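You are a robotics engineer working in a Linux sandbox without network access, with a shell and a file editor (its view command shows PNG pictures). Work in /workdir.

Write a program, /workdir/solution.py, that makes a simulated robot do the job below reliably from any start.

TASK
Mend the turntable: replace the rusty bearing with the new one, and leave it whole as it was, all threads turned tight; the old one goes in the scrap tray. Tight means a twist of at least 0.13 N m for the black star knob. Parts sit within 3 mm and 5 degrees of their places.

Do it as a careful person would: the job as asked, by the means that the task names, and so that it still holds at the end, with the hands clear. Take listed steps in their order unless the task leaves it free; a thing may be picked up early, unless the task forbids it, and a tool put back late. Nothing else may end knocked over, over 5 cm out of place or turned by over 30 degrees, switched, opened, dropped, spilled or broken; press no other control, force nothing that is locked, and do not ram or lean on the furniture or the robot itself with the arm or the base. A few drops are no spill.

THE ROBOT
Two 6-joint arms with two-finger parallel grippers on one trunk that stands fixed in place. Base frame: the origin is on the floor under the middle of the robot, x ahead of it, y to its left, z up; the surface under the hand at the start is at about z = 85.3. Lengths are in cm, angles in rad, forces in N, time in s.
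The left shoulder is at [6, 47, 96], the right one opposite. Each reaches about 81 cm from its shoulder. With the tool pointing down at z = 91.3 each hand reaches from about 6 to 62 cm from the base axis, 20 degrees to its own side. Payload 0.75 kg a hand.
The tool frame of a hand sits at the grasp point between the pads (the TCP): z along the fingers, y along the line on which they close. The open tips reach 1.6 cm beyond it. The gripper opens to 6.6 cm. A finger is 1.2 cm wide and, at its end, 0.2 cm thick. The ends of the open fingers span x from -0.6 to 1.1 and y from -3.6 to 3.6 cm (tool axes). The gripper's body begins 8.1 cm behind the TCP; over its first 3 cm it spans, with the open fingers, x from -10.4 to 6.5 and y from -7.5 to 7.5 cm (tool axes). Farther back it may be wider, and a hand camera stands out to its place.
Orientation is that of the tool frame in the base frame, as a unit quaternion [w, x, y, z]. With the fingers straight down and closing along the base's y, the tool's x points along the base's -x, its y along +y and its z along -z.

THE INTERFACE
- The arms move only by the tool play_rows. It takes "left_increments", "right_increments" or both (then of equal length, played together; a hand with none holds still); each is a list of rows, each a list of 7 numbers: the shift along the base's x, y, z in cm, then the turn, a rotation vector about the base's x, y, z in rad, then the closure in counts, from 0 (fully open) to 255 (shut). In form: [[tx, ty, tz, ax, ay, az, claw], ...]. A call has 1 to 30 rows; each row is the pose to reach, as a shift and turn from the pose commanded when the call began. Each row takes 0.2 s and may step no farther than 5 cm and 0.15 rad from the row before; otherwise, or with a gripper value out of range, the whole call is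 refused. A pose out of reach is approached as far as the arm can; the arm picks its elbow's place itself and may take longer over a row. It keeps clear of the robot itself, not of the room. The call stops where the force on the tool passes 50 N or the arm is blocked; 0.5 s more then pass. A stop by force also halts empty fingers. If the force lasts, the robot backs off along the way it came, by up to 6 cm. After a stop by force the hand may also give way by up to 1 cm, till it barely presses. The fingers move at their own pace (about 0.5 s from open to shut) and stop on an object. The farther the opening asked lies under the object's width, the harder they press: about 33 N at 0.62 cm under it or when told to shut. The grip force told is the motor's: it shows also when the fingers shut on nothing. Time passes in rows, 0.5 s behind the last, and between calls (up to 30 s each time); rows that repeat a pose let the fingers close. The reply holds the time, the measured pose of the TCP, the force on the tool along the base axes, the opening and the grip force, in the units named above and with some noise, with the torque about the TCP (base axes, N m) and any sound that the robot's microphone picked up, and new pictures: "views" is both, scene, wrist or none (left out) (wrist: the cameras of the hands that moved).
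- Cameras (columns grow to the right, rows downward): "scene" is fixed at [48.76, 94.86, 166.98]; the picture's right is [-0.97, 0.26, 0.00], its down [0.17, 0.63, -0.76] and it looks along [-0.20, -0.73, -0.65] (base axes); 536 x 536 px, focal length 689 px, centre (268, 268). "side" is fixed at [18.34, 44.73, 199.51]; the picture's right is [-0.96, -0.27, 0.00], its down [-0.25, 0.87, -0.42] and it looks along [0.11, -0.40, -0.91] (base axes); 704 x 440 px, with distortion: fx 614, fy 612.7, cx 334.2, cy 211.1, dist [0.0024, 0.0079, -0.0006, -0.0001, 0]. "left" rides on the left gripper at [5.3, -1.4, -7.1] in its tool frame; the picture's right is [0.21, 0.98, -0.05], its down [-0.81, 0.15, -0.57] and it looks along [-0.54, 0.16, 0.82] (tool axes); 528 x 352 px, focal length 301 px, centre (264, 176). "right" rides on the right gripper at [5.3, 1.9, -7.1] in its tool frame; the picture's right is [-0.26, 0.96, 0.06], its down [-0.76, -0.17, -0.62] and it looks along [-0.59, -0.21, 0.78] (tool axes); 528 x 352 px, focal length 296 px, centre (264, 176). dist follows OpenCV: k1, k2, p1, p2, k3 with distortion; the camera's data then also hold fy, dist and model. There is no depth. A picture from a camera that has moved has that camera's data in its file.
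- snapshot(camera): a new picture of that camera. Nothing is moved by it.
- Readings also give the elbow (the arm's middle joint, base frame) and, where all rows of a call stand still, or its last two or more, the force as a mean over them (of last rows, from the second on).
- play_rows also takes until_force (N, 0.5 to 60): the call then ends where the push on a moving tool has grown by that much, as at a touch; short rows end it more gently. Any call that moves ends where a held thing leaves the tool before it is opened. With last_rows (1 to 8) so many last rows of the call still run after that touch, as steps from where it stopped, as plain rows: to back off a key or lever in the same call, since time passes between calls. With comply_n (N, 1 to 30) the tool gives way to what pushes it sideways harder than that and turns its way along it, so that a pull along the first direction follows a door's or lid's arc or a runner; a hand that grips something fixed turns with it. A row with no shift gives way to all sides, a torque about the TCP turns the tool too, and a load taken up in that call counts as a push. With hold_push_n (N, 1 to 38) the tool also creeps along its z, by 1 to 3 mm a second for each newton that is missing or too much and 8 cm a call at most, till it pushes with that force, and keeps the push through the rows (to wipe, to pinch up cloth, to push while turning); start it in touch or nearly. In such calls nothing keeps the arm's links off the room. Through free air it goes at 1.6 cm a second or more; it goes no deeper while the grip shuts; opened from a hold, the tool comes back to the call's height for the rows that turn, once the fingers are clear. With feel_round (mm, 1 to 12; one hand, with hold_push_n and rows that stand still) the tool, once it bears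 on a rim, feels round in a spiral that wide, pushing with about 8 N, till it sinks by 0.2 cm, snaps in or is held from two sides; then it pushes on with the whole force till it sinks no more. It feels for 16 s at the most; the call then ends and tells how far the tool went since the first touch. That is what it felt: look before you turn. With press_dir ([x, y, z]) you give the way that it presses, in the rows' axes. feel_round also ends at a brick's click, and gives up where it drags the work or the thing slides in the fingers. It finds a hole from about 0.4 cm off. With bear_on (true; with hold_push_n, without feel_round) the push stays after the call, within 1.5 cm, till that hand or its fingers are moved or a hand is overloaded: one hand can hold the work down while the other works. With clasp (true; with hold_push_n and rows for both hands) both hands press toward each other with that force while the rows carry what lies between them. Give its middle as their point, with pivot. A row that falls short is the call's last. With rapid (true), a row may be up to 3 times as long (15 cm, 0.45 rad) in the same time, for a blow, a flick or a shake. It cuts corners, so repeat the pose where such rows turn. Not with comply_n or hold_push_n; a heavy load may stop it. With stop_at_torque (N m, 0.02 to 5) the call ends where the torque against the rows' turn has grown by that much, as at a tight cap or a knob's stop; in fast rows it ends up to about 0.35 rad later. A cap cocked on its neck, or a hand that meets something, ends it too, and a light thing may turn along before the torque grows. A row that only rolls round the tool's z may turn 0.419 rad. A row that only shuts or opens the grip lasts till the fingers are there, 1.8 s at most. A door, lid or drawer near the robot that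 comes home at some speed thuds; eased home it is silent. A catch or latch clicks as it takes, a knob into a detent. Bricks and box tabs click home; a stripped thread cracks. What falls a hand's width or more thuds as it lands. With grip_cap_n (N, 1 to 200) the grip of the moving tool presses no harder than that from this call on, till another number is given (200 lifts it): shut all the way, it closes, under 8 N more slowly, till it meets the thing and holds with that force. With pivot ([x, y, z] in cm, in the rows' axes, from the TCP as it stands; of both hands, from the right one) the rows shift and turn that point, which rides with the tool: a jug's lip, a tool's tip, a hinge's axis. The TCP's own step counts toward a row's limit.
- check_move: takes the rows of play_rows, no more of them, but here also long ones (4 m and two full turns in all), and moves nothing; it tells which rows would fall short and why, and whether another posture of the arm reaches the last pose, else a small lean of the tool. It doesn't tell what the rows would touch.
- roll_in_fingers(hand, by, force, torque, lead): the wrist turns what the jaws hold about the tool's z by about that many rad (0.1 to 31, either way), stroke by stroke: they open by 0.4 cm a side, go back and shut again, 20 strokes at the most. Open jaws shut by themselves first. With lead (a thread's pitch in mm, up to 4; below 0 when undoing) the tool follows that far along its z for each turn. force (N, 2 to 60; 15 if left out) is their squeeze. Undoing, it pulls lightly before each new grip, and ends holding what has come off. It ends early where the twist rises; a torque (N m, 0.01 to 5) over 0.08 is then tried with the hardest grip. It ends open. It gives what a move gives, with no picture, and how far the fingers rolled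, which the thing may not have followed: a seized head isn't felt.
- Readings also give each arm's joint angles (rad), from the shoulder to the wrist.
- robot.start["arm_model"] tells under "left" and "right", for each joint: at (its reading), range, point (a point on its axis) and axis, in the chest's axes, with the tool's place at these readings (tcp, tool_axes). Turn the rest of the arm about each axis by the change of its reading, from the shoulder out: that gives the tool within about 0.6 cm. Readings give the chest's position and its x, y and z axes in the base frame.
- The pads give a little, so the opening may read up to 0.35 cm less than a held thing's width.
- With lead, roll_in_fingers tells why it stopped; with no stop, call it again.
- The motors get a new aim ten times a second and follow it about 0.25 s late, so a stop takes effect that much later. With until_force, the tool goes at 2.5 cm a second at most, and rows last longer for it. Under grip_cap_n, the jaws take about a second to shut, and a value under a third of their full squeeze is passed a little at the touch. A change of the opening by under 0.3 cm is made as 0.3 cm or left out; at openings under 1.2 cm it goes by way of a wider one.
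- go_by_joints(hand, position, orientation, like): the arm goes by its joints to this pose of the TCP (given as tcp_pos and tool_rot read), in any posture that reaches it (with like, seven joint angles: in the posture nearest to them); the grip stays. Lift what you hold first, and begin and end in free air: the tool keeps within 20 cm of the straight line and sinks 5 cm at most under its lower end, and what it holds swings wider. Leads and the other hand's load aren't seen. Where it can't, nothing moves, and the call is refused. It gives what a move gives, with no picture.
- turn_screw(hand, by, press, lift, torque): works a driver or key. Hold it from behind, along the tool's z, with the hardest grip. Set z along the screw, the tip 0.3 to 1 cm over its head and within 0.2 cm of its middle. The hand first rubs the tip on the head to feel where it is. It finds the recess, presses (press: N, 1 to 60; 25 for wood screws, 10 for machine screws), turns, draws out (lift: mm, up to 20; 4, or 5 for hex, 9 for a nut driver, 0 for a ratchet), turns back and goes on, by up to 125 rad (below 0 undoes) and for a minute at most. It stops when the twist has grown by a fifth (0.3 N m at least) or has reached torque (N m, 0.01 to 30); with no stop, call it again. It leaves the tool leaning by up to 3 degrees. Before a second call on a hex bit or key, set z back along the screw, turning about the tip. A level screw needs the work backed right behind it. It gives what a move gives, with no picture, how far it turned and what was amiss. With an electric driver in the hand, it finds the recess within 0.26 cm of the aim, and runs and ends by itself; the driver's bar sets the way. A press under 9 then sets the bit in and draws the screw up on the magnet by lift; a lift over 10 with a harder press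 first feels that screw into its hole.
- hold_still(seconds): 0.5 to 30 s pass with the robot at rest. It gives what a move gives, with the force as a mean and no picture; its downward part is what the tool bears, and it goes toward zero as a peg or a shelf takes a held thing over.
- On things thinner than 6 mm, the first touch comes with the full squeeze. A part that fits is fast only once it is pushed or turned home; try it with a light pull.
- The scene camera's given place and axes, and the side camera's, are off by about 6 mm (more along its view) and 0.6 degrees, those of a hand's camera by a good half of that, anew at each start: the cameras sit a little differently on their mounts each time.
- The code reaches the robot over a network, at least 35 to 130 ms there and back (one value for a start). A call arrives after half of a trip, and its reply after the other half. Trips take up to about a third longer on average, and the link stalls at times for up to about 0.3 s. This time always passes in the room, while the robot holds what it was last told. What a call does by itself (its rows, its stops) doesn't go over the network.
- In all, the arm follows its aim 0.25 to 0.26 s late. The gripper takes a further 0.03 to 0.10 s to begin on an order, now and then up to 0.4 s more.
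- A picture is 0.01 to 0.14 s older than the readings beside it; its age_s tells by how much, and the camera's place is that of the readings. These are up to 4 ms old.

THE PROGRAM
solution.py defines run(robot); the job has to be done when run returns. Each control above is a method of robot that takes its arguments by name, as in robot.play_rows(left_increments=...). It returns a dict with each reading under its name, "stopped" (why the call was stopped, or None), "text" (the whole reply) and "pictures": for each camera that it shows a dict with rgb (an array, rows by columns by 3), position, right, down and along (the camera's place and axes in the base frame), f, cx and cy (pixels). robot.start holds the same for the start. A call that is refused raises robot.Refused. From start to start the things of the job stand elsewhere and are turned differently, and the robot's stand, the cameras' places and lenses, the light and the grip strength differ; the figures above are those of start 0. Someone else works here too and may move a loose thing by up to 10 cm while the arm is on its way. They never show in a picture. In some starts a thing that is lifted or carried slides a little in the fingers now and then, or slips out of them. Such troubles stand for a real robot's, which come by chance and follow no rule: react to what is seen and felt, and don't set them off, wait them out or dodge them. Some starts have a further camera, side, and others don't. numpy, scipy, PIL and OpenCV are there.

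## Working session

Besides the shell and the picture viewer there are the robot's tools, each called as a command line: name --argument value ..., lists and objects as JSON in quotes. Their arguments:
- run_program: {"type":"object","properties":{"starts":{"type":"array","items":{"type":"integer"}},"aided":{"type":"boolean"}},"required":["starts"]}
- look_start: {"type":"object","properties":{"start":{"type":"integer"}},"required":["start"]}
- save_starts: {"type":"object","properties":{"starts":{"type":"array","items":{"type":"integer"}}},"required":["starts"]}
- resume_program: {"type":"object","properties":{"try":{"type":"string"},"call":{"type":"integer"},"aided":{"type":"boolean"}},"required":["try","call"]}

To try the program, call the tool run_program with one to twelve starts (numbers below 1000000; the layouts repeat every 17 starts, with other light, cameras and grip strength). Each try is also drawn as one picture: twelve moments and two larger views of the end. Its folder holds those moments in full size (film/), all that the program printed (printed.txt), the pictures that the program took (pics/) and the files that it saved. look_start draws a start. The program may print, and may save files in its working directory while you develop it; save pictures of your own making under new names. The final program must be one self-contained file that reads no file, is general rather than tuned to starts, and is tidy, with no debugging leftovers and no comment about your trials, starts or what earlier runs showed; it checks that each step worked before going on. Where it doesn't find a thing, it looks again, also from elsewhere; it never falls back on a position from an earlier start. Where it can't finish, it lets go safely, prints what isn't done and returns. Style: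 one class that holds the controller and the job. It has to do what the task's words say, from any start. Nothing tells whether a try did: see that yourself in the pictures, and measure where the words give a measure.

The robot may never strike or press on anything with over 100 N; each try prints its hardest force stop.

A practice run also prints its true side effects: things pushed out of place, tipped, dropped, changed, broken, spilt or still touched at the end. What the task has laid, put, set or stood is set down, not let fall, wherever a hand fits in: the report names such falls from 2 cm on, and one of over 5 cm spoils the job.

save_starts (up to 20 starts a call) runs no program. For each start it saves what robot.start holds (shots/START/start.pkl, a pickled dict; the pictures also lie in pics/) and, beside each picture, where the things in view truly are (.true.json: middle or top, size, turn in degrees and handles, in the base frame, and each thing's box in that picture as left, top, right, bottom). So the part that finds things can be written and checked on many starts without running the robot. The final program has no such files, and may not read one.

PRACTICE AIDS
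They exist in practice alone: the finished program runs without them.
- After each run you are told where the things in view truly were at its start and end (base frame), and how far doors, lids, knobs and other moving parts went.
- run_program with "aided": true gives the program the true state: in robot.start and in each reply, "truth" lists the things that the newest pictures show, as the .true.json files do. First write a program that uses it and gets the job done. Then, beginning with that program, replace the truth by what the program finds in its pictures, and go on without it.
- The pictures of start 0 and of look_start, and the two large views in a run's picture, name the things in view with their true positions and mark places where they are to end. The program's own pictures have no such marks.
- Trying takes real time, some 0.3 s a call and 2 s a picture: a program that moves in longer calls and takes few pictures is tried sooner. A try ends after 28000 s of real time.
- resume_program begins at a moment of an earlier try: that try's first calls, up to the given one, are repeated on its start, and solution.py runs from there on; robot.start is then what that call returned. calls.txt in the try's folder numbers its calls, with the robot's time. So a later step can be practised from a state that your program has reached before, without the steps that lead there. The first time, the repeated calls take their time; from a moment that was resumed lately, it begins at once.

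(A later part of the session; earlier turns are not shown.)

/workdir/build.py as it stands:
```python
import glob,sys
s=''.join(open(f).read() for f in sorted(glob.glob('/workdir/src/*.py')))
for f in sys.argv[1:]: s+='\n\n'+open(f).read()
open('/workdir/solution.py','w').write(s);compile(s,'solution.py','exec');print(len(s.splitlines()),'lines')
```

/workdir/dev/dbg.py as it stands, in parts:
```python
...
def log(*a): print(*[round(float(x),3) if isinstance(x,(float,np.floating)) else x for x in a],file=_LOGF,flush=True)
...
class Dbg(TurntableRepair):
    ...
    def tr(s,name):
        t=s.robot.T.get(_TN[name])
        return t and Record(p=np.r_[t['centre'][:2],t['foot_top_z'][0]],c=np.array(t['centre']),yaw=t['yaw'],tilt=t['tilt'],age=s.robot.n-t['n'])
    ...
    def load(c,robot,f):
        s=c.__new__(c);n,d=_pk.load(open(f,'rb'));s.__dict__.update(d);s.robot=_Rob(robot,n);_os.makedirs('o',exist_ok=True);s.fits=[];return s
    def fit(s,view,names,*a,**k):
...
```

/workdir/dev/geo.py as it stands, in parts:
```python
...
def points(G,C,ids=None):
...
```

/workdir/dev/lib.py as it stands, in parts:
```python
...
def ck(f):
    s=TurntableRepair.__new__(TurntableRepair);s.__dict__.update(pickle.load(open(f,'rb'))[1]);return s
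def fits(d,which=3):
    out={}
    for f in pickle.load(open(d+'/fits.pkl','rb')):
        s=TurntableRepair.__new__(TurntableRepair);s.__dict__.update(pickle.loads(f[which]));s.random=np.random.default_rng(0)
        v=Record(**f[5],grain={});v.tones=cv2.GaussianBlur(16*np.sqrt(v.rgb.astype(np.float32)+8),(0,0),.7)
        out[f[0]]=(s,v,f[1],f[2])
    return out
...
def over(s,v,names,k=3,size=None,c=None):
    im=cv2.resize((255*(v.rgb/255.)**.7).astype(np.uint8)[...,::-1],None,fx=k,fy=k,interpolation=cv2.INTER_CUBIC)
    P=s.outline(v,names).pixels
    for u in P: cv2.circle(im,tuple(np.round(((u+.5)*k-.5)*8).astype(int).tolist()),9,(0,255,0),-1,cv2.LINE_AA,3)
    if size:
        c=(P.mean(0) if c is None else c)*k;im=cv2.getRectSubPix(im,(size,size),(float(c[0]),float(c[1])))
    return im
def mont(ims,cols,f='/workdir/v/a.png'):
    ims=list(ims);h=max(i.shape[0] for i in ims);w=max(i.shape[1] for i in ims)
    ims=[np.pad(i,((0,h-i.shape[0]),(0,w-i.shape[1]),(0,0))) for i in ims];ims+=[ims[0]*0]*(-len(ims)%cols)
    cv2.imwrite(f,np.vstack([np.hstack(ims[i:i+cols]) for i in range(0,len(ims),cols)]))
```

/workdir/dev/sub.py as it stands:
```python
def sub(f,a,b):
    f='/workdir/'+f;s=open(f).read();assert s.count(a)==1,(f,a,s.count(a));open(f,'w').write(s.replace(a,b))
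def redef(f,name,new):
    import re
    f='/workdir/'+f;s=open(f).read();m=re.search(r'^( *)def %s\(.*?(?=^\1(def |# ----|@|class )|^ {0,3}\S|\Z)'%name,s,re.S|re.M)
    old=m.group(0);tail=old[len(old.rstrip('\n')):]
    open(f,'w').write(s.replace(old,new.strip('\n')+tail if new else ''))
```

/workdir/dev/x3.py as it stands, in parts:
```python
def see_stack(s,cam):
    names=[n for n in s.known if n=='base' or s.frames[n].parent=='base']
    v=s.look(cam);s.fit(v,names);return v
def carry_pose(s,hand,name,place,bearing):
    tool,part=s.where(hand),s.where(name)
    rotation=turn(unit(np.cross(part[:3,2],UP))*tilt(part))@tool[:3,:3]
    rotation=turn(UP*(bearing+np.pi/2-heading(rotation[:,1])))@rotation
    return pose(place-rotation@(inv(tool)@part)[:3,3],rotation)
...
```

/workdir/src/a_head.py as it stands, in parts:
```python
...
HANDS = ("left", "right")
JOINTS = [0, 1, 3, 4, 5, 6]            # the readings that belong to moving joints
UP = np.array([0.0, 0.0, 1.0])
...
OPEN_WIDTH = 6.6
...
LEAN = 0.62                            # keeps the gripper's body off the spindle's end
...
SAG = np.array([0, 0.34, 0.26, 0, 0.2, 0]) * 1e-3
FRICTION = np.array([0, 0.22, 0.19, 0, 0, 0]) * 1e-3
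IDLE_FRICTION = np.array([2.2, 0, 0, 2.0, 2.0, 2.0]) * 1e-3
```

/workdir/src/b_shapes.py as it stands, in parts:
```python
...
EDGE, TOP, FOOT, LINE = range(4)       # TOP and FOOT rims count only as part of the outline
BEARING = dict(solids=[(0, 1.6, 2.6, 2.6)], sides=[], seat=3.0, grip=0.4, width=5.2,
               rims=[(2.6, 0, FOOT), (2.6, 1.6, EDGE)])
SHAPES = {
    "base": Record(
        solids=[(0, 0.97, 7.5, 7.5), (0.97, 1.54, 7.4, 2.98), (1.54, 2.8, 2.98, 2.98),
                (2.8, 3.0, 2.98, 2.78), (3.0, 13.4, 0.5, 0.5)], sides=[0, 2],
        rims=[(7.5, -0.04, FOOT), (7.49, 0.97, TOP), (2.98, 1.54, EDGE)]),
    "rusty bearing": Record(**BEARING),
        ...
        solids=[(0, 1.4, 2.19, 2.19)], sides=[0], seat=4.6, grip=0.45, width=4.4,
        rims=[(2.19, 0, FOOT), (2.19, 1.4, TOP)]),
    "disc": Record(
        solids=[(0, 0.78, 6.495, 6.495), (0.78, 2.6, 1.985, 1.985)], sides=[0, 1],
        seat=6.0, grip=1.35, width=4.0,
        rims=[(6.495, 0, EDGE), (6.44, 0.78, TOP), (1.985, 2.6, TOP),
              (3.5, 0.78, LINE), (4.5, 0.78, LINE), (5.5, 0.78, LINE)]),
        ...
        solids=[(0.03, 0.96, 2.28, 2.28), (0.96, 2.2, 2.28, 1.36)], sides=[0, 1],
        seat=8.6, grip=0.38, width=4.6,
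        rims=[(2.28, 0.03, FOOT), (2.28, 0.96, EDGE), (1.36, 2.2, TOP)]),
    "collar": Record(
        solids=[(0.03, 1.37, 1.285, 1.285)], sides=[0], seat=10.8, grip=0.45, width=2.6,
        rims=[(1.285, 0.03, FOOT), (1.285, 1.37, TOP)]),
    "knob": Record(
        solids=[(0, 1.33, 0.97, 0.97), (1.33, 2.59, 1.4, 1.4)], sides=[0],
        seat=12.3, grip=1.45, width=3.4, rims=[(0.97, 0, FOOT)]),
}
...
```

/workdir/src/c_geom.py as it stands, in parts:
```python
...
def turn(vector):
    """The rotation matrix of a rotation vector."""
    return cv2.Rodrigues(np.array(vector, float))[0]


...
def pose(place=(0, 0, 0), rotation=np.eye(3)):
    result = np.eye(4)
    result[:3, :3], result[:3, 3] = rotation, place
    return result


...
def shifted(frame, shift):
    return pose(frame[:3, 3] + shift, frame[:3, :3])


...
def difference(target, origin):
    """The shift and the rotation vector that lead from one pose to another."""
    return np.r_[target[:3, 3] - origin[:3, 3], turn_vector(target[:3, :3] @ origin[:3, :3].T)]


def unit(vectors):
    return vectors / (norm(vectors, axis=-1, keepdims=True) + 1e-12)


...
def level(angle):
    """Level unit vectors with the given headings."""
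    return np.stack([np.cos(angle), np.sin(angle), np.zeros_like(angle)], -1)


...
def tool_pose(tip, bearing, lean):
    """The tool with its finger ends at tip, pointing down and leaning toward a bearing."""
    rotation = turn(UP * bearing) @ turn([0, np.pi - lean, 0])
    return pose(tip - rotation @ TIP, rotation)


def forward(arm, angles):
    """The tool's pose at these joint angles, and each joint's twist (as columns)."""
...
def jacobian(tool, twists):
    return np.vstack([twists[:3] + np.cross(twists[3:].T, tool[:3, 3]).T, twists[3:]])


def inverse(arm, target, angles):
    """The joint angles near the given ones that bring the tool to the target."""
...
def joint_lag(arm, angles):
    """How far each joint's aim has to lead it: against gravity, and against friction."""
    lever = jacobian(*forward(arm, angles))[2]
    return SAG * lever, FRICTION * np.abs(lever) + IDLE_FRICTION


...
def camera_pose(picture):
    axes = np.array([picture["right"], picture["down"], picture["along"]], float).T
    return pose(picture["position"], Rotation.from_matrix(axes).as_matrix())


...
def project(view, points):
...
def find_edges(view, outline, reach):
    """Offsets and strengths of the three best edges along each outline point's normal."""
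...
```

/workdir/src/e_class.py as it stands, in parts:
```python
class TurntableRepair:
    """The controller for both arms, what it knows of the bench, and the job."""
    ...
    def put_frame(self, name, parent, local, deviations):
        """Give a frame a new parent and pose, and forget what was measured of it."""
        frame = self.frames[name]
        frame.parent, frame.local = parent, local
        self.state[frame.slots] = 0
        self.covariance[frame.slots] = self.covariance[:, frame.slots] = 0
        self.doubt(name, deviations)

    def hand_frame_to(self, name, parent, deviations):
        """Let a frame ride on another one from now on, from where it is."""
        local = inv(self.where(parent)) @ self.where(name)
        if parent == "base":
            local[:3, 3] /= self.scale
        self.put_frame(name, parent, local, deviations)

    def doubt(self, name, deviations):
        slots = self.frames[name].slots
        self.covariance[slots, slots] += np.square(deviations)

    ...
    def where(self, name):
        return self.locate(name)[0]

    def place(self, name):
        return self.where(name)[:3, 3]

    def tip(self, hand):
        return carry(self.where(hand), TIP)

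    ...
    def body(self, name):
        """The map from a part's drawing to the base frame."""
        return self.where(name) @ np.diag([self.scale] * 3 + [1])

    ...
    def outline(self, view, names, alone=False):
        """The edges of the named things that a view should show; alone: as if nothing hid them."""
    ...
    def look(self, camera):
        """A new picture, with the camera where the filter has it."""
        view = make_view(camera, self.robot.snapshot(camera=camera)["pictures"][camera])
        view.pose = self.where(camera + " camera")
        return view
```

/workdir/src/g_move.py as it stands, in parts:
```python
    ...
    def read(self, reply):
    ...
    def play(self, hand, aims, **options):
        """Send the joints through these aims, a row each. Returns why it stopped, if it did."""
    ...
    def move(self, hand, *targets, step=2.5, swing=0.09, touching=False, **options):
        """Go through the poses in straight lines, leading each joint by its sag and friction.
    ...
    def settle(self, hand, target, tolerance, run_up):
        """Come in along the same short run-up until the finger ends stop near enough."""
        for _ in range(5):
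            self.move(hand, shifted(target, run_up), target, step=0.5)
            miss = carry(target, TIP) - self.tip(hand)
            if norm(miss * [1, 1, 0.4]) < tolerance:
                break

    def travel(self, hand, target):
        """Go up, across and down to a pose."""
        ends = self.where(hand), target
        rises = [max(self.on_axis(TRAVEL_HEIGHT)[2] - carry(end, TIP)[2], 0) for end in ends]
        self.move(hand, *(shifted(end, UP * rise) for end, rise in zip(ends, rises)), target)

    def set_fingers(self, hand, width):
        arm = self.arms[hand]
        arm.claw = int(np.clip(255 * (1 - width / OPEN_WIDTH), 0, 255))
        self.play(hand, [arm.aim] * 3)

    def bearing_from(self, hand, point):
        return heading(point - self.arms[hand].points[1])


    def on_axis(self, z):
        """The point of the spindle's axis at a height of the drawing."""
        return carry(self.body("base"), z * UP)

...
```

View /workdir/v/a.png

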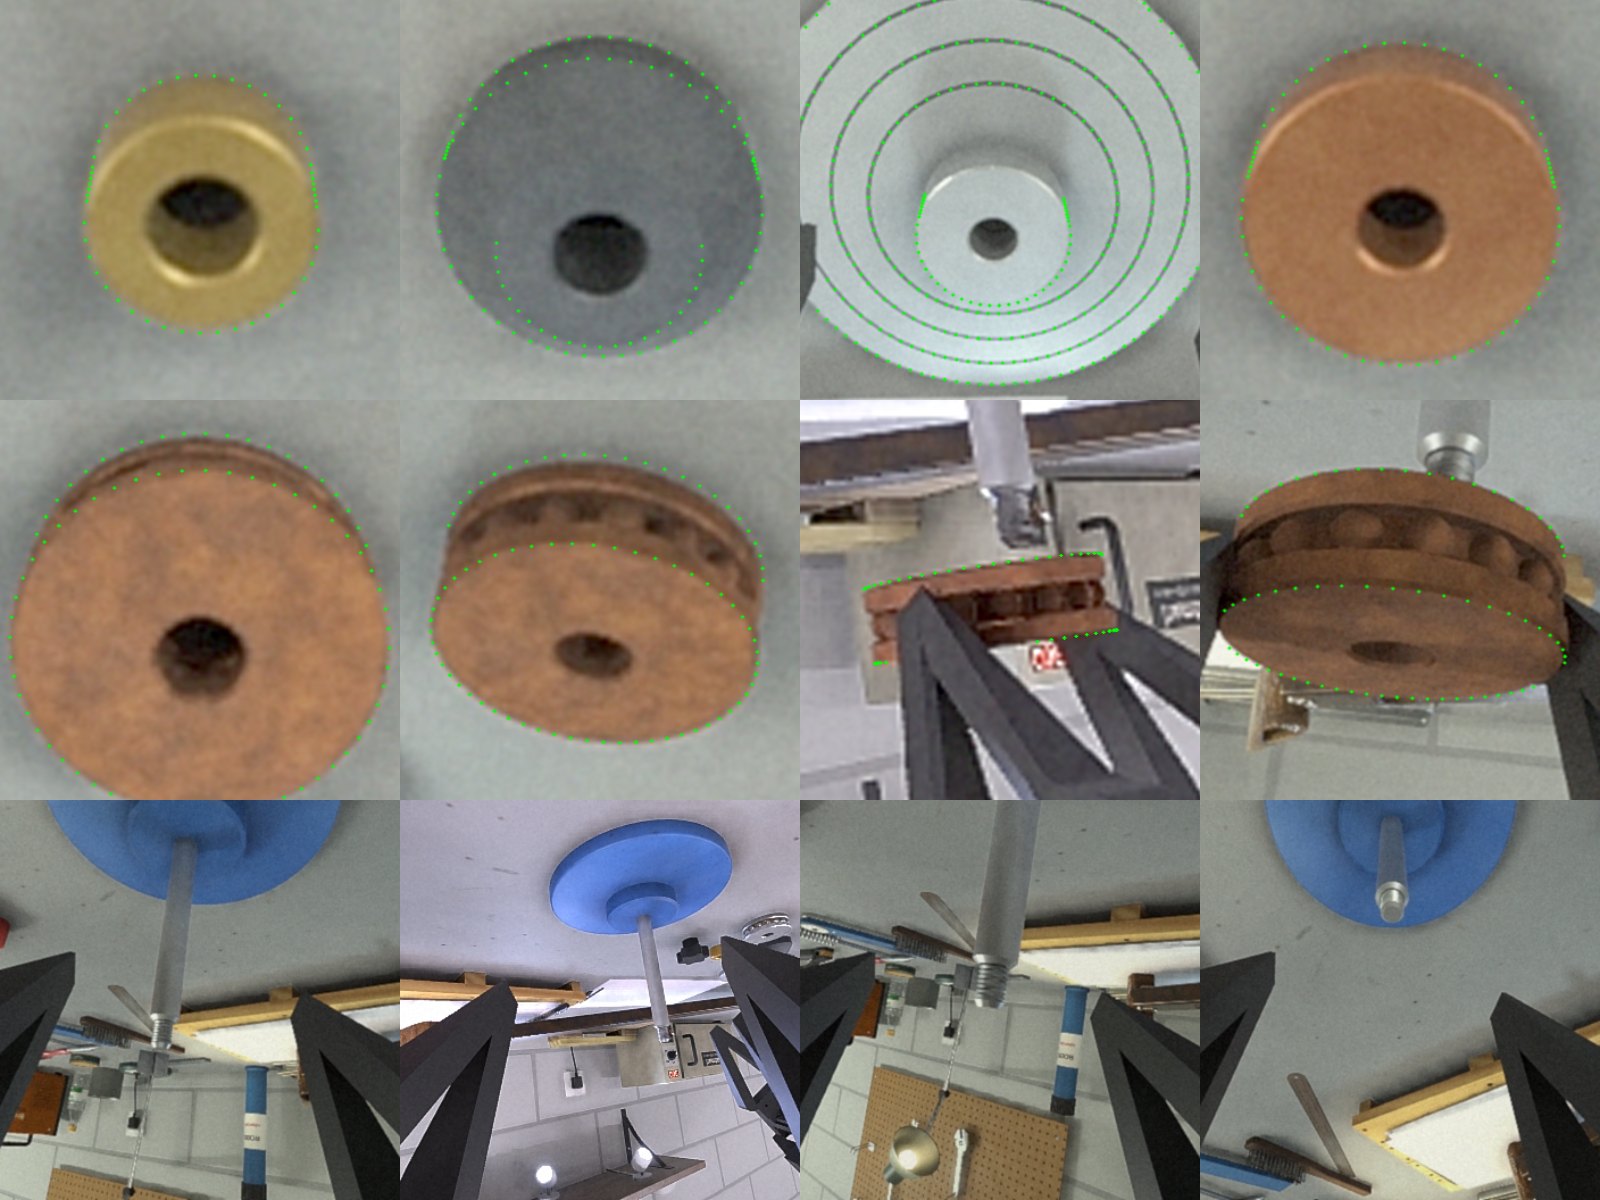

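```bash
cd /workdir && cat > dev/a8.py <<'E'
exec(open('/workdir/dev/lib.py').read())
from scipy.optimize import minimize
F=fits('runs/010_start0',4)
def meas(i,name,rims=(),solids=None,sides=(),reach=4):
    s,v,_,_=F[i];S=SHAPES[name];keep=copy.deepcopy(S.__dict__);S.rims=list(rims);S.sides=list(sides)
    if solids: S.solids=solids
    o=s.outline(v,[name]);off,st=find_edges(v,o,reach);B=s.body(name)
    out=unit((o.points-B[:3,3])*[1,1,0])*s.scale;g=((project(v,o.points+.01*out)-o.pixels)*o.normals).sum(1)/.01
    d=(off[:,0]/g)[st[:,0]>3];S.__dict__.update(keep);return np.round(np.percentile(d,[25,50,75]),3).tolist(),round(d.mean(),3)
for i,n,z in ((36,'collar',1.4),(35,'collar',1.4),(44,'cone',2.2),(52,'disc',2.6),(60,'copper ring',1.4),(68,'rusty bearing',1.6),(67,'rusty bearing',1.6)): print(n,meas(i,n,[(.6,z,EDGE)]))
s=ck('runs/010_start0/ck_409.pkl');s.doubt('base',[1,1,0,0,0,0])
for i in (70,69,72):
    s.arms=F[i][0].arms;print(s.fit(F[i][1],['base']),s.place('base'))
for i in (69,70,71,72,66,64):
    F[i][0].state=s.state;F[i][1].pose=F[i][0].where(F[i][1].camera+' camera')
for i in (69,70,71,72): print('shaft',meas(i,'base',solids=[(3.5,12,.6,.6)],sides=[0],reach=6))
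B=SHAPES['base'];B.solids=B.solids[:4]+[(3,12.2,.6,.6),(12.2,12.4,.6,.4),(12.4,13.4,.39,.39)];B.sides=[0,2,4,6];B.rims+=[(.39,13.35,EDGE),(.6,12.2,EDGE),(2.96,2.95,TOP)]
mont([over(F[i][0],F[i][1],['base'],k,520,project(F[i][1],F[i][0].on_axis(z))) for i,k,z in ((71,5,12.5),(72,4,10),(69,4,3),(70,5,3),(66,8,12.5),(64,5,12.5))],3)
C=pickle.load(open('runs/010_start0/calls.pkl','rb'))
s=TurntableRepair(Record(start=pickle.load(open('shots/0/start.pkl','rb'))));arm=s.arms['left']
cmd=forward(arm,arm.aim)[0];cmd[:3,:3]=turn([0,np.pi,0])
for n,name,k,o in C:
    if name!='play_rows' or 'left_increments' not in k: continue
    r=np.array(k['left_increments'][-1]);cmd=pose(cmd[:3,3]+r[:3],turn(r[3:6])@cmd[:3,:3])
    s.read(o);q=inverse(arm,cmd,arm.angles)
    if n in (91,109,129,146,150,151,174,191,192,193,200,400): print(n,'lag',np.round((q-arm.angles)*1e3,1),'lever',jacobian(*forward(arm,q))[2][[1,2,4]],'F',o['left_wrist_force'],o['left_moment'])
print(arm.limits)
E
python3 dev/a8.py
```

```text
collar ([-0.039, 0.001, 0.033], np.float64(-0.007))
collar ([-0.168, -0.058, 0.087], np.float64(-0.039))
cone ([-0.041, 0.005, 0.038], np.float64(0.0))
disc ([-0.037, 0.006, 0.044], np.float64(0.004))
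copper ring ([-0.035, 0.001, 0.014], np.float64(-0.008))
rusty bearing ([-0.009, 0.003, 0.017], np.float64(0.009))
rusty bearing ([-0.012, 0.008, 0.024], np.float64(-0.001))
0.9938650306748467 [44.55  6.95 85.29]
0.9333333333333333 [44.54  6.95 85.29]
0 [44.54  6.95 85.29]
shaft ([-0.015, -0.008, -0.001], np.float64(-0.007))
shaft ([-0.014, -0.007, 0.0], np.float64(-0.002))
shaft ([-0.027, 0.003, 0.021], np.float64(-0.001))
shaft ([-0.068, -0.046, 0.212], np.float64(0.027))
91 lag [  3.8   1.  -33.9  -6.1  15.7  -2.6] lever [-55.13 -32.78  -4.11] F [-7.9, 13.3, -5.1] [-0.09, -0.16, -0.1]
109 lag [  7.3 -38.4 -12.9 -15.1  -5.8  10.8] lever [-55.63 -42.09 -12.13] F [0.6, -0.3, -5.6] [-0.12, -0.17, 0.02]
129 lag [  0.8 -43.4 -15.    3.1  -9.   -3.1] lever [-55.51 -42.13 -12.15] F [1.5, -0.6, -8.0] [-0.17, -0.09, 0.02]
146 lag [  2.5 -52.3 -11.5   5.2  -7.4  -2.3] lever [-55.86 -41.1  -12.03] F [7.0, -5.7, -10.8] [-0.11, -0.2, -0.01]
150 lag [  3.6 -46.6 -18.9  -2.7  -7.5   0.5] lever [-55.57 -41.98 -12.04] F [1.9, -0.7, -8.1] [-0.03, -0.07, -0.03]
151 lag [  4.3 -49.6 -14.   -5.4 -14.7   6.5] lever [-55.5  -42.05 -12.04] F [2.9, -2.4, -7.4] [0.11, 0.0, -0.02]
174 lag [  4.9 -38.9 -19.6  -4.1  -4.3   7.7] lever [-55.55 -42.09 -12.1 ] F [1.7, -2.0, -6.7] [-0.07, -0.09, -0.03]
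191 lag [  4.7 -70.2 -21.8  -6.4 -11.5   6. ] lever [-56.07 -40.03 -12.11] F [6.4, -5.9, -21.2] [-0.2, -0.32, 0.01]
192 lag [  4.6 -69.9 -22.5   2.  -15.    0.9] lever [-56.13 -40.1  -12.17] F [6.6, -6.4, -20.9] [-0.22, -0.05, -0.04]
193 lag [  2.3 -70.  -22.4  -5.8 -15.    8.4] lever [-56.13 -40.1  -12.17] F [8.9, -9.3, -20.7] [-0.11, 0.0, -0.01]
200 lag [  5.2 -70.6 -19.6  -8.6 -21.6   9.3] lever [-56.13 -40.11 -12.17] F [8.2, -7.3, -17.9] [0.27, 0.12, -0.03]
400 lag [  6.4 -36.5 -11.  -20.   -9.    9.3] lever [-55.02 -37.95  -6.59] F [0.4, -0.3, -4.9] [0.13, 0.17, 0.08]
[[-3.05  3.05]
 [-1.82  1.22]
 [ 0.03  3.11]
 [-3.05  3.05]
 [-1.83  2.2 ]
 [-3.05  3.05]]
```

View /workdir/v/a.png

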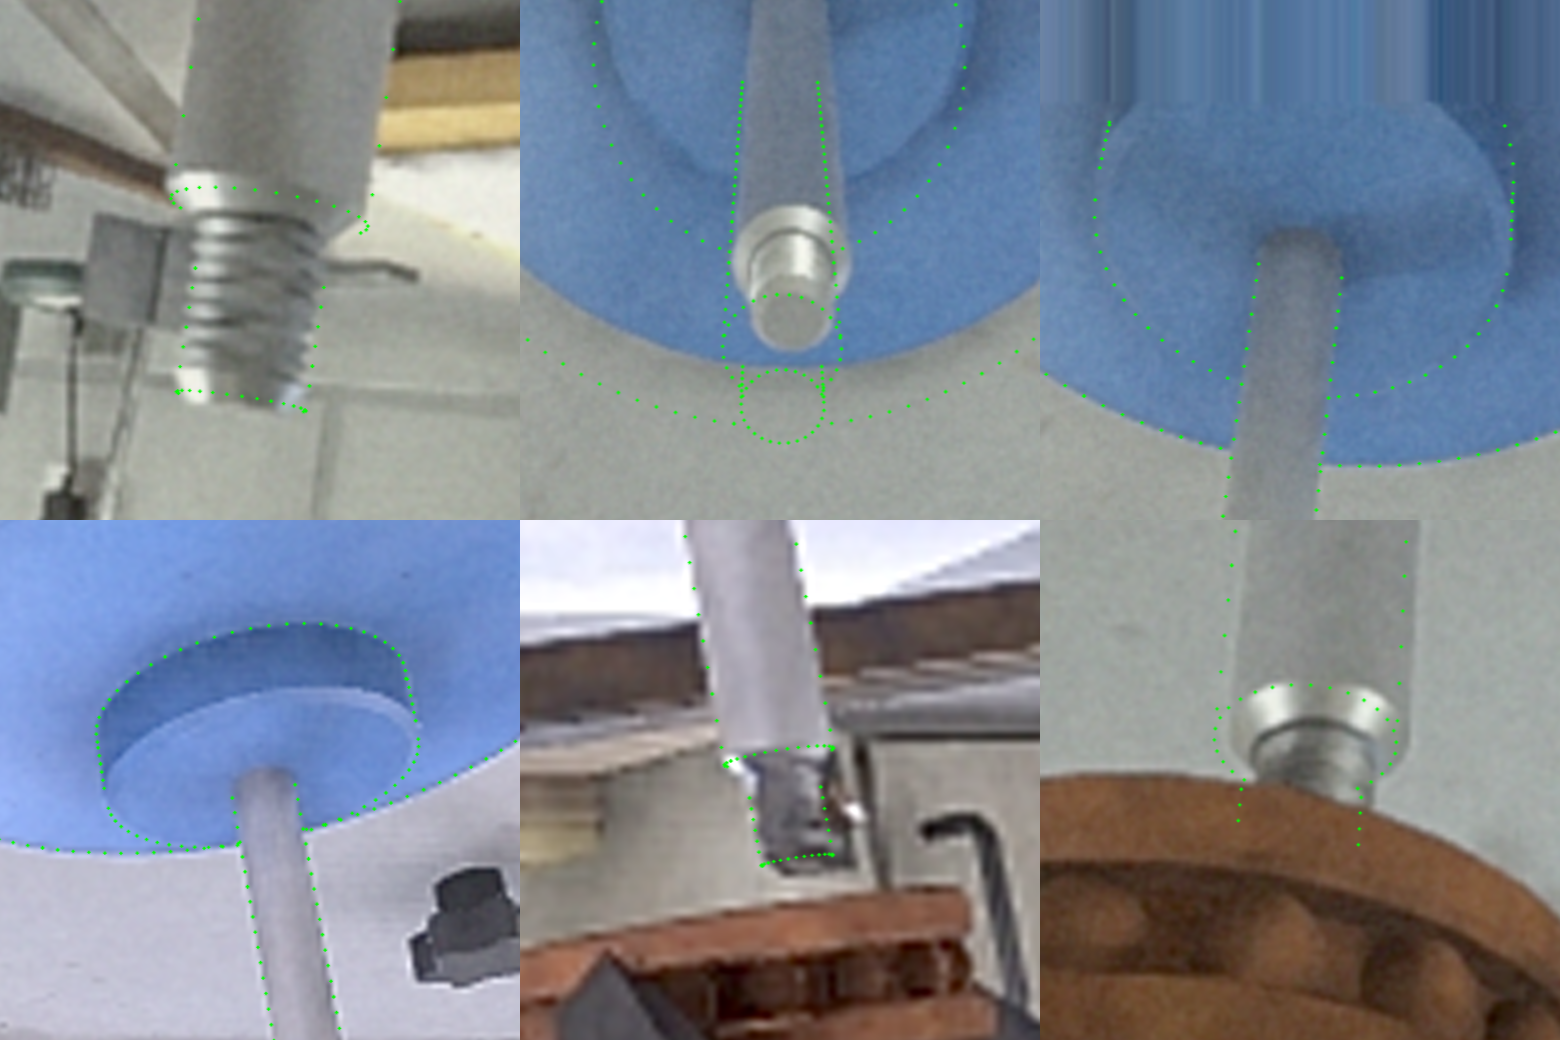

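```bash
cd /workdir && cat > dev/x4.py <<'E'
def job(s):
    h='left';R=s.robot;arm=s.arms[h];az=-.35;g=arm.points[1]*[1,1,0]+level(az)*53+UP*101;B=np.array([level(az),level(az+np.pi/2),UP])
    T=tool_pose(g,az,.62)
    def show(tag,T):
        d=difference(s.where(h),T);log(tag,'mm',np.round(B@d[:3]*10,1),'mrad',np.round(B@d[3:]*1e3,0),np.round(np.array(R.last['left_joint angles'])[JOINTS]*1e3).astype(int))
    s.move(h,shifted(T,UP*6),T);show('arr',T)
    for i in range(3): s.read(R.hold_still(seconds=.5));show('hold',T)
    for i in range(3): s.read(R.play_rows(left_increments=[[0]*7]));show('zero',T)
    for ax in (0,1):
        c=0
        for d in [4]*4+[-4]*8+[4]*4:
            c+=d;s.read(R.play_rows(left_increments=[[0,0,0]+list(B[ax]*d*1e-3)+[0]]));show('ax%d %3d'%(ax,c),T)
    for i in range(5): s.read(R.play_rows(left_increments=[[0,0,-.5*(j+1),0,0,0,0] for j in range(4)]));show('down',shifted(T,-UP*2*(i+1)))
    for i in range(2): s.read(R.hold_still(seconds=.5));show('hold',shifted(T,-UP*10))
    s.move(h,tool_pose(g,az,.9));T=tool_pose(g+UP*3,az,.1);s.move(h,T);show('swing',T)
    for i in range(3): s.read(R.hold_still(seconds=.5));show('hold',T)
E
python3 build.py dev/dbg.py dev/x4.py; grep -a -n "^41[3-6]" runs/010_start0/calls.txt | cut -c1-200; python3 - <<'E'
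import pickle
C=pickle.load(open('/workdir/runs/010_start0/calls.pkl','rb'));print(C[414][3]['text'][:500])
E
cat $(ls runs/010_start0/pics/*left.json | tail -1) | cut -c1-400
```

```text
764 lines
413:413 739.2 s play_rows
414:414 739.3 s snapshot
415:415 742.0 s play_rows
416:416 742.0 s snapshot
clock: 742.0
left_tcp_pos: [45.03, 7.36, 103.48]
left_tool_rot: [0.046, 0.382, 0.923, 0.003]
left_wrist_force: [-1.7, 2.4, 0.6]
left_moment: [0.05, -0.08, 0.02]
left_width: 6.61
left_grasp_force: 0.0
left_joint angles: [0.808, 0.866, 0.0, 0.278, -0.045, 1.918, 0.005]
left_elbow: [24.4, 27.7, 110.9]
right_tcp_pos: [33.78, -7.88, 100.26]
right_tool_rot: [0.313, -0.418, 0.836, 0.171]
right_wrist_force: [-0.2, 0.0, 2.6]
right_moment: [-0.13, 0.03, 0.03]
right_width: 6.61
right_grasp_force: 0.0
right
{"position": [39.7, 10.28, 110.06], "right": [0.5326, 0.8435, 0.0692], "down": [0.6243, -0.4468, 0.6408], "along": [0.5715, -0.2981, -0.7645], "f": 300.6, "cx": 264.0, "cy": 176.0, "age_s": 0.049}
```

run_program --starts '[0]' --aided true

```text
start 0: the program ran to its end; ended at 54 s after 51 calls; force stops 0; side effects: none; picture: runs/011_start0/film.png
truly, at the start (base frame, cm): turntable base middle [45.3, 7.0, 92.3], turned -89.0 degrees; new bearing middle [42.5, 28.9, 86.1], turned -52.0 degrees; aluminium turntable disc middle [45.3, 7.0, 92.9], turned -89.0 degrees; centring cone middle [45.3, 7.0, 95.4], turned -89.0 degrees; brass collar middle [45.3, 7.0, 97.3], turned -89.0 degrees; black star knob middle [45.3, 7.0, 99.7], turned 1.0 degrees; scrap top [41.7, -21.0, 85.6], turned -91.0 degrees; scrap tray middle [41.7, -21.0, 86.6], turned -91.0 degrees
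truly, at the end (base frame, cm): turntable base middle [45.3, 7.0, 92.3], turned -89.0 degrees; new bearing middle [42.5, 28.9, 86.1], turned -52.0 degrees; aluminium turntable disc middle [45.3, 7.0, 92.9], turned -89.0 degrees; centring cone middle [45.3, 7.0, 95.4], turned -89.0 degrees; brass collar middle [45.3, 7.0, 97.3], turned -89.0 degrees; black star knob middle [45.3, 7.0, 99.7], turned 1.0 degrees; scrap top [41.7, -21.0, 85.6], turned -91.0 degrees; rusty pry bar middle [71.9, 49.0, 89.8], turned -69.0 degrees; pen cap middle [71.9, 17.2, 89.6], turned 88.0 degrees; part-used welding rod middle [77.3, 28.3, 85.5], turned -166.0 degrees; fineliner pen middle [77.1, 17.8, 89.4], turned 87.0 degrees; loose paper sheet middle [74.0, 41.6, 85.3], its own corners [[60.3, 53.5, 85.3], [67.4, 24.7, 85.3], [87.8, 29.7, 85.3], [80.7, 58.5, 85.4]], 100% lying open; short pencil middle [78.2, 26.8, 85.6], turned -168.0 degrees; scrap tray middle [41.7, -21.0, 86.6], turned -91.0 degrees; worn eraser middle [85.3, 26.7, 85.6], turned -142.0 degrees; first bench drawer middle [44.9, 31.8, 71.3], slid to 0.0 (shut 0.0, open 36.0)
truly, parts that move: first bench drawer slides from 0 (shut) to 360 (open) mm: 0 at the start, 0 to 0 on the way, 0 at the end
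```

```bash
cd /workdir; d=$(ls -d runs/* | tail -1) && cat $d/dbg.txt | tr -s ' ' | cut -c1-130
```

```text
arr mm [0.1 0.3 0.7] mrad [-1. 1. 2.] [ 349 182 1578 2 763 0]
hold mm [0.1 0.3 0.7] mrad [-1. 1. 2.] [ 349 182 1578 2 763 0]
hold mm [0.1 0.3 0.7] mrad [-1. 1. 2.] [ 349 182 1578 2 763 0]
hold mm [0.1 0.3 0.7] mrad [-1. 1. 2.] [ 349 182 1578 2 763 0]
zero mm [0.1 0.3 0.7] mrad [-1. 1. 2.] [ 349 182 1578 2 763 0]
zero mm [0.1 0.3 0.7] mrad [-1. 1. 2.] [ 349 182 1578 2 763 0]
zero mm [0.1 0.3 0.7] mrad [-1. 1. 2.] [ 349 182 1578 2 763 0]
ax0 4 mm [0.1 0.3 0.7] mrad [-1. 1. 2.] [ 349 182 1578 2 763 0]
ax0 8 mm [ 0.1 0.6 -0.3] mrad [8. 2. 2.] [ 353 183 1578 -14 763 9]
ax0 12 mm [ 0.5 0.7 -0.8] mrad [10. -0. -1.] [ 353 185 1580 -14 757 5]
ax0 16 mm [ 0.6 0.8 -0.8] mrad [10. -0. -1.] [ 353 185 1580 -14 757 5]
ax0 12 mm [ 0.5 0.7 -0.8] mrad [10. -0. -1.] [ 353 185 1580 -14 757 5]
ax0 8 mm [ 0.5 0.7 -0.8] mrad [10. -0. -1.] [ 353 185 1580 -14 757 5]
ax0 4 mm [ 0.1 -0. -1.4] mrad [6. 2. 1.] [ 353 185 1580 -9 759 5]
ax0 0 mm [ 0.1 -0. -1.4] mrad [5. 2. 1.] [ 353 185 1580 -9 759 5]
ax0 -4 mm [ 0.4 -0.9 -1.5] mrad [-1. 0. 2.] [ 353 185 1581 -2 756 5]
ax0 -8 mm [-0.1 -2.2 -1.9] mrad [-9. 4. 0.] [ 351 185 1581 9 761 0]
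ax0 -12 mm [-0.1 -2.2 -1.9] mrad [-8. 4. 2.] [ 351 185 1581 9 761 0]
ax0 -16 mm [ 0.3 -2. -1.6] mrad [-14. 2. -1.] [ 349 185 1581 19 759 -9]
ax0 -12 mm [ 0.3 -2. -1.6] mrad [-14. 2. -1.] [ 349 185 1581 19 759 -9]
ax0 -8 mm [ 0.5 -2.1 -1.8] mrad [-14. -0. -3.] [ 349 185 1581 19 756 -10]
ax0 -4 mm [ 0.7 -0.2 -1.5] mrad [-5. -1. -2.] [ 349 185 1581 9 756 -7]
ax0 0 mm [ 0.7 -0.2 -1.5] mrad [-5. -1. -2.] [ 349 185 1581 9 756 -7]
ax1 4 mm [-0.2 -0.4 -2.1] mrad [-5. 5. -2.] [ 349 185 1581 9 761 -7]
ax1 8 mm [-1.7 -0.6 -4.2] mrad [-5. 16. -3.] [ 349 187 1581 9 770 -7]
ax1 12 mm [-1.7 -0.6 -4.2] mrad [-5. 16. -3.] [ 349 187 1581 9 770 -7]
ax1 16 mm [-2.1 0. -5.1] mrad [-3. 22. -1.] [ 349 188 1580 5 777 -5]
ax1 12 mm [-1.8 0.1 -5.5] mrad [-1. 25. -1.] [ 349 192 1578 3 778 -5]
ax1 8 mm [-1.6 -0. -5.4] mrad [ 0. 23. 1.] [ 351 192 1578 -2 777 2]
ax1 4 mm [-1.6 -0. -5.4] mrad [ 0. 23. 1.] [ 351 192 1578 -2 777 2]
ax1 0 mm [ 0.6 0.7 -4.1] mrad [4. 9. 2.] [ 351 192 1578 -7 763 3]
ax1 -4 mm [ 1.5 -0.5 -4.3] mrad [ 1. 3. -3.] [ 351 190 1581 0 754 -3]
ax1 -8 mm [ 1.7 -1.5 -4.5] mrad [-2. 0. -5.] [ 351 190 1583 5 750 -7]
ax1 -12 mm [ 1.3 -1.2 -6.3] mrad [-1. 0. -4.] [ 351 190 1590 5 742 -7]
ax1 -16 mm [ 1.3 -1.2 -6.3] mrad [-1. 0. -4.] [ 351 190 1590 5 742 -7]
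ax1 -12 mm [ 1.3 -1.2 -6.3] mrad [-1. 0. -4.] [ 351 190 1590 5 742 -7]
ax1 -8 mm [ 1.3 -1.2 -6.4] mrad [-1. 0. -4.] [ 351 190 1590 5 742 -7]
ax1 -4 mm [ 0.6 -1.3 -6.9] mrad [-1. 5. -5.] [ 351 190 1590 5 747 -7]
ax1 0 mm [-0.4 -1.3 -7.7] mrad [-2. 10. -5.] [ 351 190 1590 5 752 -7]
down mm [ 0.7 -1.4 1.4] mrad [-2. -2. -5.] [ 351 197 1623 5 700 -7]
down mm [ 0.2 -1.6 0.6] mrad [ 0. -2. -5.] [ 351 215 1670 5 635 -9]
down mm [ 0.1 -1.2 1. ] mrad [ 0. -2. -6.] [ 351 237 1707 5 576 -10]
down mm [ 0. -1.2 1.4] mrad [-0. -1. -5.] [ 351 262 1744 7 517 -10]
down mm [-0.1 -1.3 1. ] mrad [ 0. -3. -6.] [ 351 290 1775 7 454 -10]
hold mm [-0.1 -1.3 1. ] mrad [ 0. -3. -6.] [ 351 290 1775 7 454 -10]
hold mm [-0.1 -1.3 1. ] mrad [ 0. -3. -6.] [ 351 290 1775 7 454 -10]
swing mm [-1.7 0. -2.6] mrad [-4. -1. -1.] [ 347 609 693 5 1738 -3]
hold mm [-1.2 -0. -3. ] mrad [-4. -0. -1.] [ 347 613 689 3 1740 -3]
hold mm [-1.2 -0. -3. ] mrad [-4. -0. -1.] [ 347 613 689 3 1740 -3]
hold mm [-1.2 -0. -3. ] mrad [-4. -0. -1.] [ 347 613 689 3 1740 -3]
```

```bash
cd /workdir && cat > dev/a9.py <<'E'
exec(open('/workdir/dev/lib.py').read())
import json
F=fits('runs/010_start0',4)
s=ck('runs/010_start0/ck_409.pkl');s.doubt('base',[1,1,0,0,0,0])
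for i in (70,69):
    s.arms=F[i][0].arms;print(s.fit(F[i][1],['base']),s.place('base'))
s.arms=F[72][0].arms;arm=s.arms['left']
j=json.load(open(sorted(glob.glob('runs/010_start0/pics/*left.json'))[-1]))
print(difference(camera_pose(j),forward(arm,arm.angles)[0]@s.frames['left camera'].local)*10,arm.angles)
B=SHAPES['base'];B.solids=B.solids[:4]+[(3,12.2,.6,.6),(12.2,12.4,.6,.4),(12.4,13.4,.39,.39)];B.sides=[0,2,4,6];B.rims+=[(.39,13.35,EDGE),(.6,12.2,EDGE),(2.96,2.95,TOP)]
b=s.state.copy();s.covariance[arm.errors,arm.errors]+=.02**2
print(s.fit(F[72][1],['base']),(s.state-b)[arm.errors]*1e3,b[arm.errors]*1e3)
for k in (12,90,160,183): t=ck('runs/010_start0/ck_%d.pkl'%k);print(t.state[arm.errors]*1e3,t.state[t.frames['left camera'].slots],t.scale)
E
python3 dev/a9.py
```

```text
0.9938650306748467 [44.55  6.95 85.29]
0.9333333333333333 [44.54  6.95 85.29]
[ 0.11  0.27  1.12 -0.05 -0.04 -0.  ] [ 0.81  0.88  0.26 -0.05  1.93  0.01]
0.8878504672897196 [ -0.84  -2.8  -13.22  -0.23 -18.07   0.46] [ -3.69   8.39  -8.51  42.41 -15.18   0.37]
[ -3.58   3.52  -3.62  42.99 -17.08  -1.9 ] [ 0.23  0.12  0.09  0.    0.   -0.01] 1.0456288301578591
[ -4.3    5.23  -4.73  41.46 -17.11   1.96] [ 0.23  0.13  0.09  0.    0.   -0.01] 1.0449083473137883
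[ -5.6    5.56  -6.77  45.41 -17.81   1.13] [ 0.24  0.14  0.09  0.    0.   -0.01] 1.0448806754496203
[ -5.62   6.68  -7.54  43.41 -17.17   1.24] [ 0.24  0.14  0.09  0.    0.   -0.01] 1.0441978129628275
```

```bash
cd /workdir && python3 - <<'E'
exec(open('dev/sub.py').read())
sub('src/a_head.py','''IDLE_FRICTION = np.array([2.2, 0, 0, 2.0, 2.0, 2.0]) * 1e-3
''','''IDLE_FRICTION = np.array([2.2, 0, 0, 3.0, 2.0, 3.0]) * 1e-3
STIFFNESS = np.array([43, 265, 227, 10, 37, 10]) * 100.0       # N cm per rad
''')
sub('src/c_geom.py','return SAG * lever,','return (SAG + arm.load / STIFFNESS) * lever,')
sub('src/e_class.py','claw=0,','claw=0, load=0.0,')
sub('src/e_class.py','''["pictures"][camera])
''','''["pictures"][camera])
        if camera in HANDS:
            arm, mount = self.arms[camera], self.frames[camera + " camera"].local
            arm.angles = inverse(arm, view.pose @ inv(mount), arm.angles)
''')
sub('src/b_shapes.py','''                (2.8, 3.0, 2.98, 2.78), (3.0, 13.4, 0.5, 0.5)], sides=[0, 2],
        rims=[(7.5, -0.04, FOOT), (7.49, 0.97, TOP), (2.98, 1.54, EDGE)]),''','''                (3.0, 12.15, 0.595, 0.595), (12.15, 13.4, 0.37, 0.37)], sides=[0, 2, 3],
        rims=[(7.5, -0.04, FOOT), (7.49, 0.97, TOP), (2.98, 1.54, EDGE), (0.37, 13.4, TOP)]),''')
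sub('src/b_shapes.py','(1.54, 2.8, 2.98, 2.98)','(1.54, 2.97, 2.98, 2.98)')
sub('src/b_shapes.py','''grip=0.4, width=5.2,
               rims=[(2.6, 0, FOOT), (2.6, 1.6, EDGE)])''','''grip=0.45, width=5.2,
               weight=1.4, rims=[(2.59, 0.02, FOOT), (2.59, 1.59, TOP), (0.6, 1.6, EDGE),
                                 (2.59, 0.48, EDGE), (2.59, 1.12, EDGE)])''')
sub('src/b_shapes.py','''        rims=[(2.19, 0, FOOT), (2.19, 1.4, TOP)]),''','''        weight=2.0, rims=[(2.19, 0.02, FOOT), (2.18, 1.38, TOP), (0.6, 1.38, EDGE)]),''')
sub('src/b_shapes.py','''width=4.0,
        rims=[(6.495, 0, EDGE), (6.44, 0.78, TOP), (1.985, 2.6, TOP),''','''width=4.0, weight=3.6,
        rims=[(6.495, 0, EDGE), (6.44, 0.78, TOP), (1.985, 2.6, TOP), (0.6, 2.58, EDGE),''')
sub('src/b_shapes.py','''width=4.6,
        rims=[(2.28, 0.03, FOOT), (2.28, 0.96, EDGE), (1.36, 2.2, TOP)]),''','''width=4.6, weight=2.1,
        rims=[(2.28, 0.03, FOOT), (2.28, 0.96, EDGE), (1.36, 2.2, TOP), (0.6, 2.18, EDGE)]),''')
sub('src/b_shapes.py','''        rims=[(1.285, 0.03, FOOT), (1.285, 1.37, TOP)]),''','''        weight=0.5, rims=[(1.285, 0.03, FOOT), (1.285, 1.37, TOP), (0.6, 1.37, EDGE)]),''')
sub('src/b_shapes.py','width=3.4, rims','width=3.4, weight=0.2, rims')
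redef('src/g_move.py','set_fingers','''
    def set_fingers(self, hand, width, **options):
        arm = self.arms[hand]
        arm.claw = int(np.clip(255 * (1 - width / OPEN_WIDTH), 0, 255))
        self.play(hand, [arm.aim], **options)
''')
E
sed -n '1,8p' dev/x3.py > dev/x5.py; cat >> dev/x5.py <<'E'
CK='010_start0/ck_183'
def job(s):
    h='left';name='rusty bearing';az=s.bearing_from(h,s.place('base'));arm=s.arms[h];B=np.array([level(az),level(az+np.pi/2),UP])
    for a in s.arms.values(): a.load=0
    def zz(): return (inv(s.body('base'))@s.where(name))[2,3]
    def go(z):
        s.move(h,carry_pose(s,h,name,s.on_axis(z),az),step=.5,touching=True)
        log('go %.1f'%z,B@(s.place(name)-s.on_axis(z)),np.round(B[:2]@s.where(name)[:3,2]*1e3),'Fz',s.robot.last['left_wrist_force'][2],s.tr(name).p[2],s.tr(name).tilt,s.tr('base').p)
    for i,cap in enumerate((200,12,6,12)):
        g=s.place(name)+UP*SHAPES[name].grip*s.scale;T=tool_pose(g,az,LEAN)
        if i==0: s.travel(h,shifted(T,UP*3))
        s.doubt('base',[.2,.2,0,0,0,0]);see_stack(s,'right');see_stack(s,h)
        g=s.place(name)+UP*SHAPES[name].grip*s.scale;T=tool_pose(g,az,LEAN)
        s.move(h,T);s.settle(h,T,.05,UP*.8+.3*level(az+1.57))
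        s.set_fingers(h,0,grip_cap_n=cap);log('grip',cap,arm.width,s.robot.last['left_grasp_force'],s.tip(h)-g,np.round(B@difference(s.where(h),T)[3:]*1e3))
        s.hand_frame_to(name,h,[.1,.05,.1,.01,.03,.01]);arm.load=1.5
        for d in (.6,1,2,2): go(zz()+d)
        for k in range(5):
            if zz()<3.15: break
            go(max(zz()-2,2.95))
        arm.load=0;go(2.95)
        s.set_fingers(h,6.6);s.put_frame(name,'base',pose(UP*3),[.01,.01,0,0,0,0]);log('open',arm.width)
E
python3 build.py dev/dbg.py dev/x5.py
```

```text
783 lines
```

resume_program --try "010_start0" --call 183 --aided true

```text
start 0: the program ran to its end; ended at 482 s after 72 calls; force stops 1, the hardest at 83 N; side effects: tt worn is still touched; picture: runs/012_start0/film.png
truly, at the start (base frame, cm): turntable base middle [45.3, 7.0, 92.3], turned -89.0 degrees; new bearing middle [42.5, 28.9, 86.1], turned -52.0 degrees; aluminium turntable disc middle [45.3, 7.0, 92.9], turned -89.0 degrees; centring cone middle [45.3, 7.0, 95.4], turned -89.0 degrees; brass collar middle [45.3, 7.0, 97.3], turned -89.0 degrees; black star knob middle [45.3, 7.0, 99.7], turned 1.0 degrees; scrap top [41.7, -21.0, 85.6], turned -91.0 degrees; scrap tray middle [41.7, -21.0, 86.6], turned -91.0 degrees
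truly, at the end (base frame, cm): turntable base middle [45.0, 7.2, 92.3], turned -89.0 degrees; new bearing middle [42.5, 28.9, 86.1], turned -52.0 degrees; copper earth ring middle [40.2, 45.9, 86.0], turned -45.0 degrees; aluminium turntable disc middle [53.0, 49.0, 86.6], turned -42.0 degrees; centring cone middle [45.2, 38.0, 86.4], turned -56.0 degrees; brass collar middle [50.2, 31.0, 86.0], turned -63.0 degrees; black star knob middle [50.3, 23.9, 86.7], turned 153.0 degrees; rusty bearing middle [45.0, 7.2, 89.2], turned -91.0 degrees; scrap top [41.7, -21.0, 85.6], turned -91.0 degrees; scrap tray middle [41.7, -21.0, 86.6], turned -91.0 degrees; pen cap middle [71.9, 17.2, 89.6], turned 88.0 degrees; first bench drawer middle [44.9, 31.8, 71.3], slid to 0.0 (shut 0.0, open 36.0); second bench drawer middle [46.0, -17.6, 71.3], slid to 0.0 (shut 0.0, open 36.0); fineliner pen middle [77.1, 17.8, 89.4], turned 87.0 degrees; part-used welding rod middle [77.3, 28.3, 85.5], turned -166.0 degrees; short pencil middle [78.2, 26.8, 85.6], turned -168.0 degrees
truly, parts that move: first bench drawer slides from 0 (shut) to 360 (open) mm: 0 at the start, 0 to 0 on the way, 0 at the end; second bench drawer slides from 0 (shut) to 360 (open) mm: 0 at the start, 0 to 0 on the way, 0 at the end
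```

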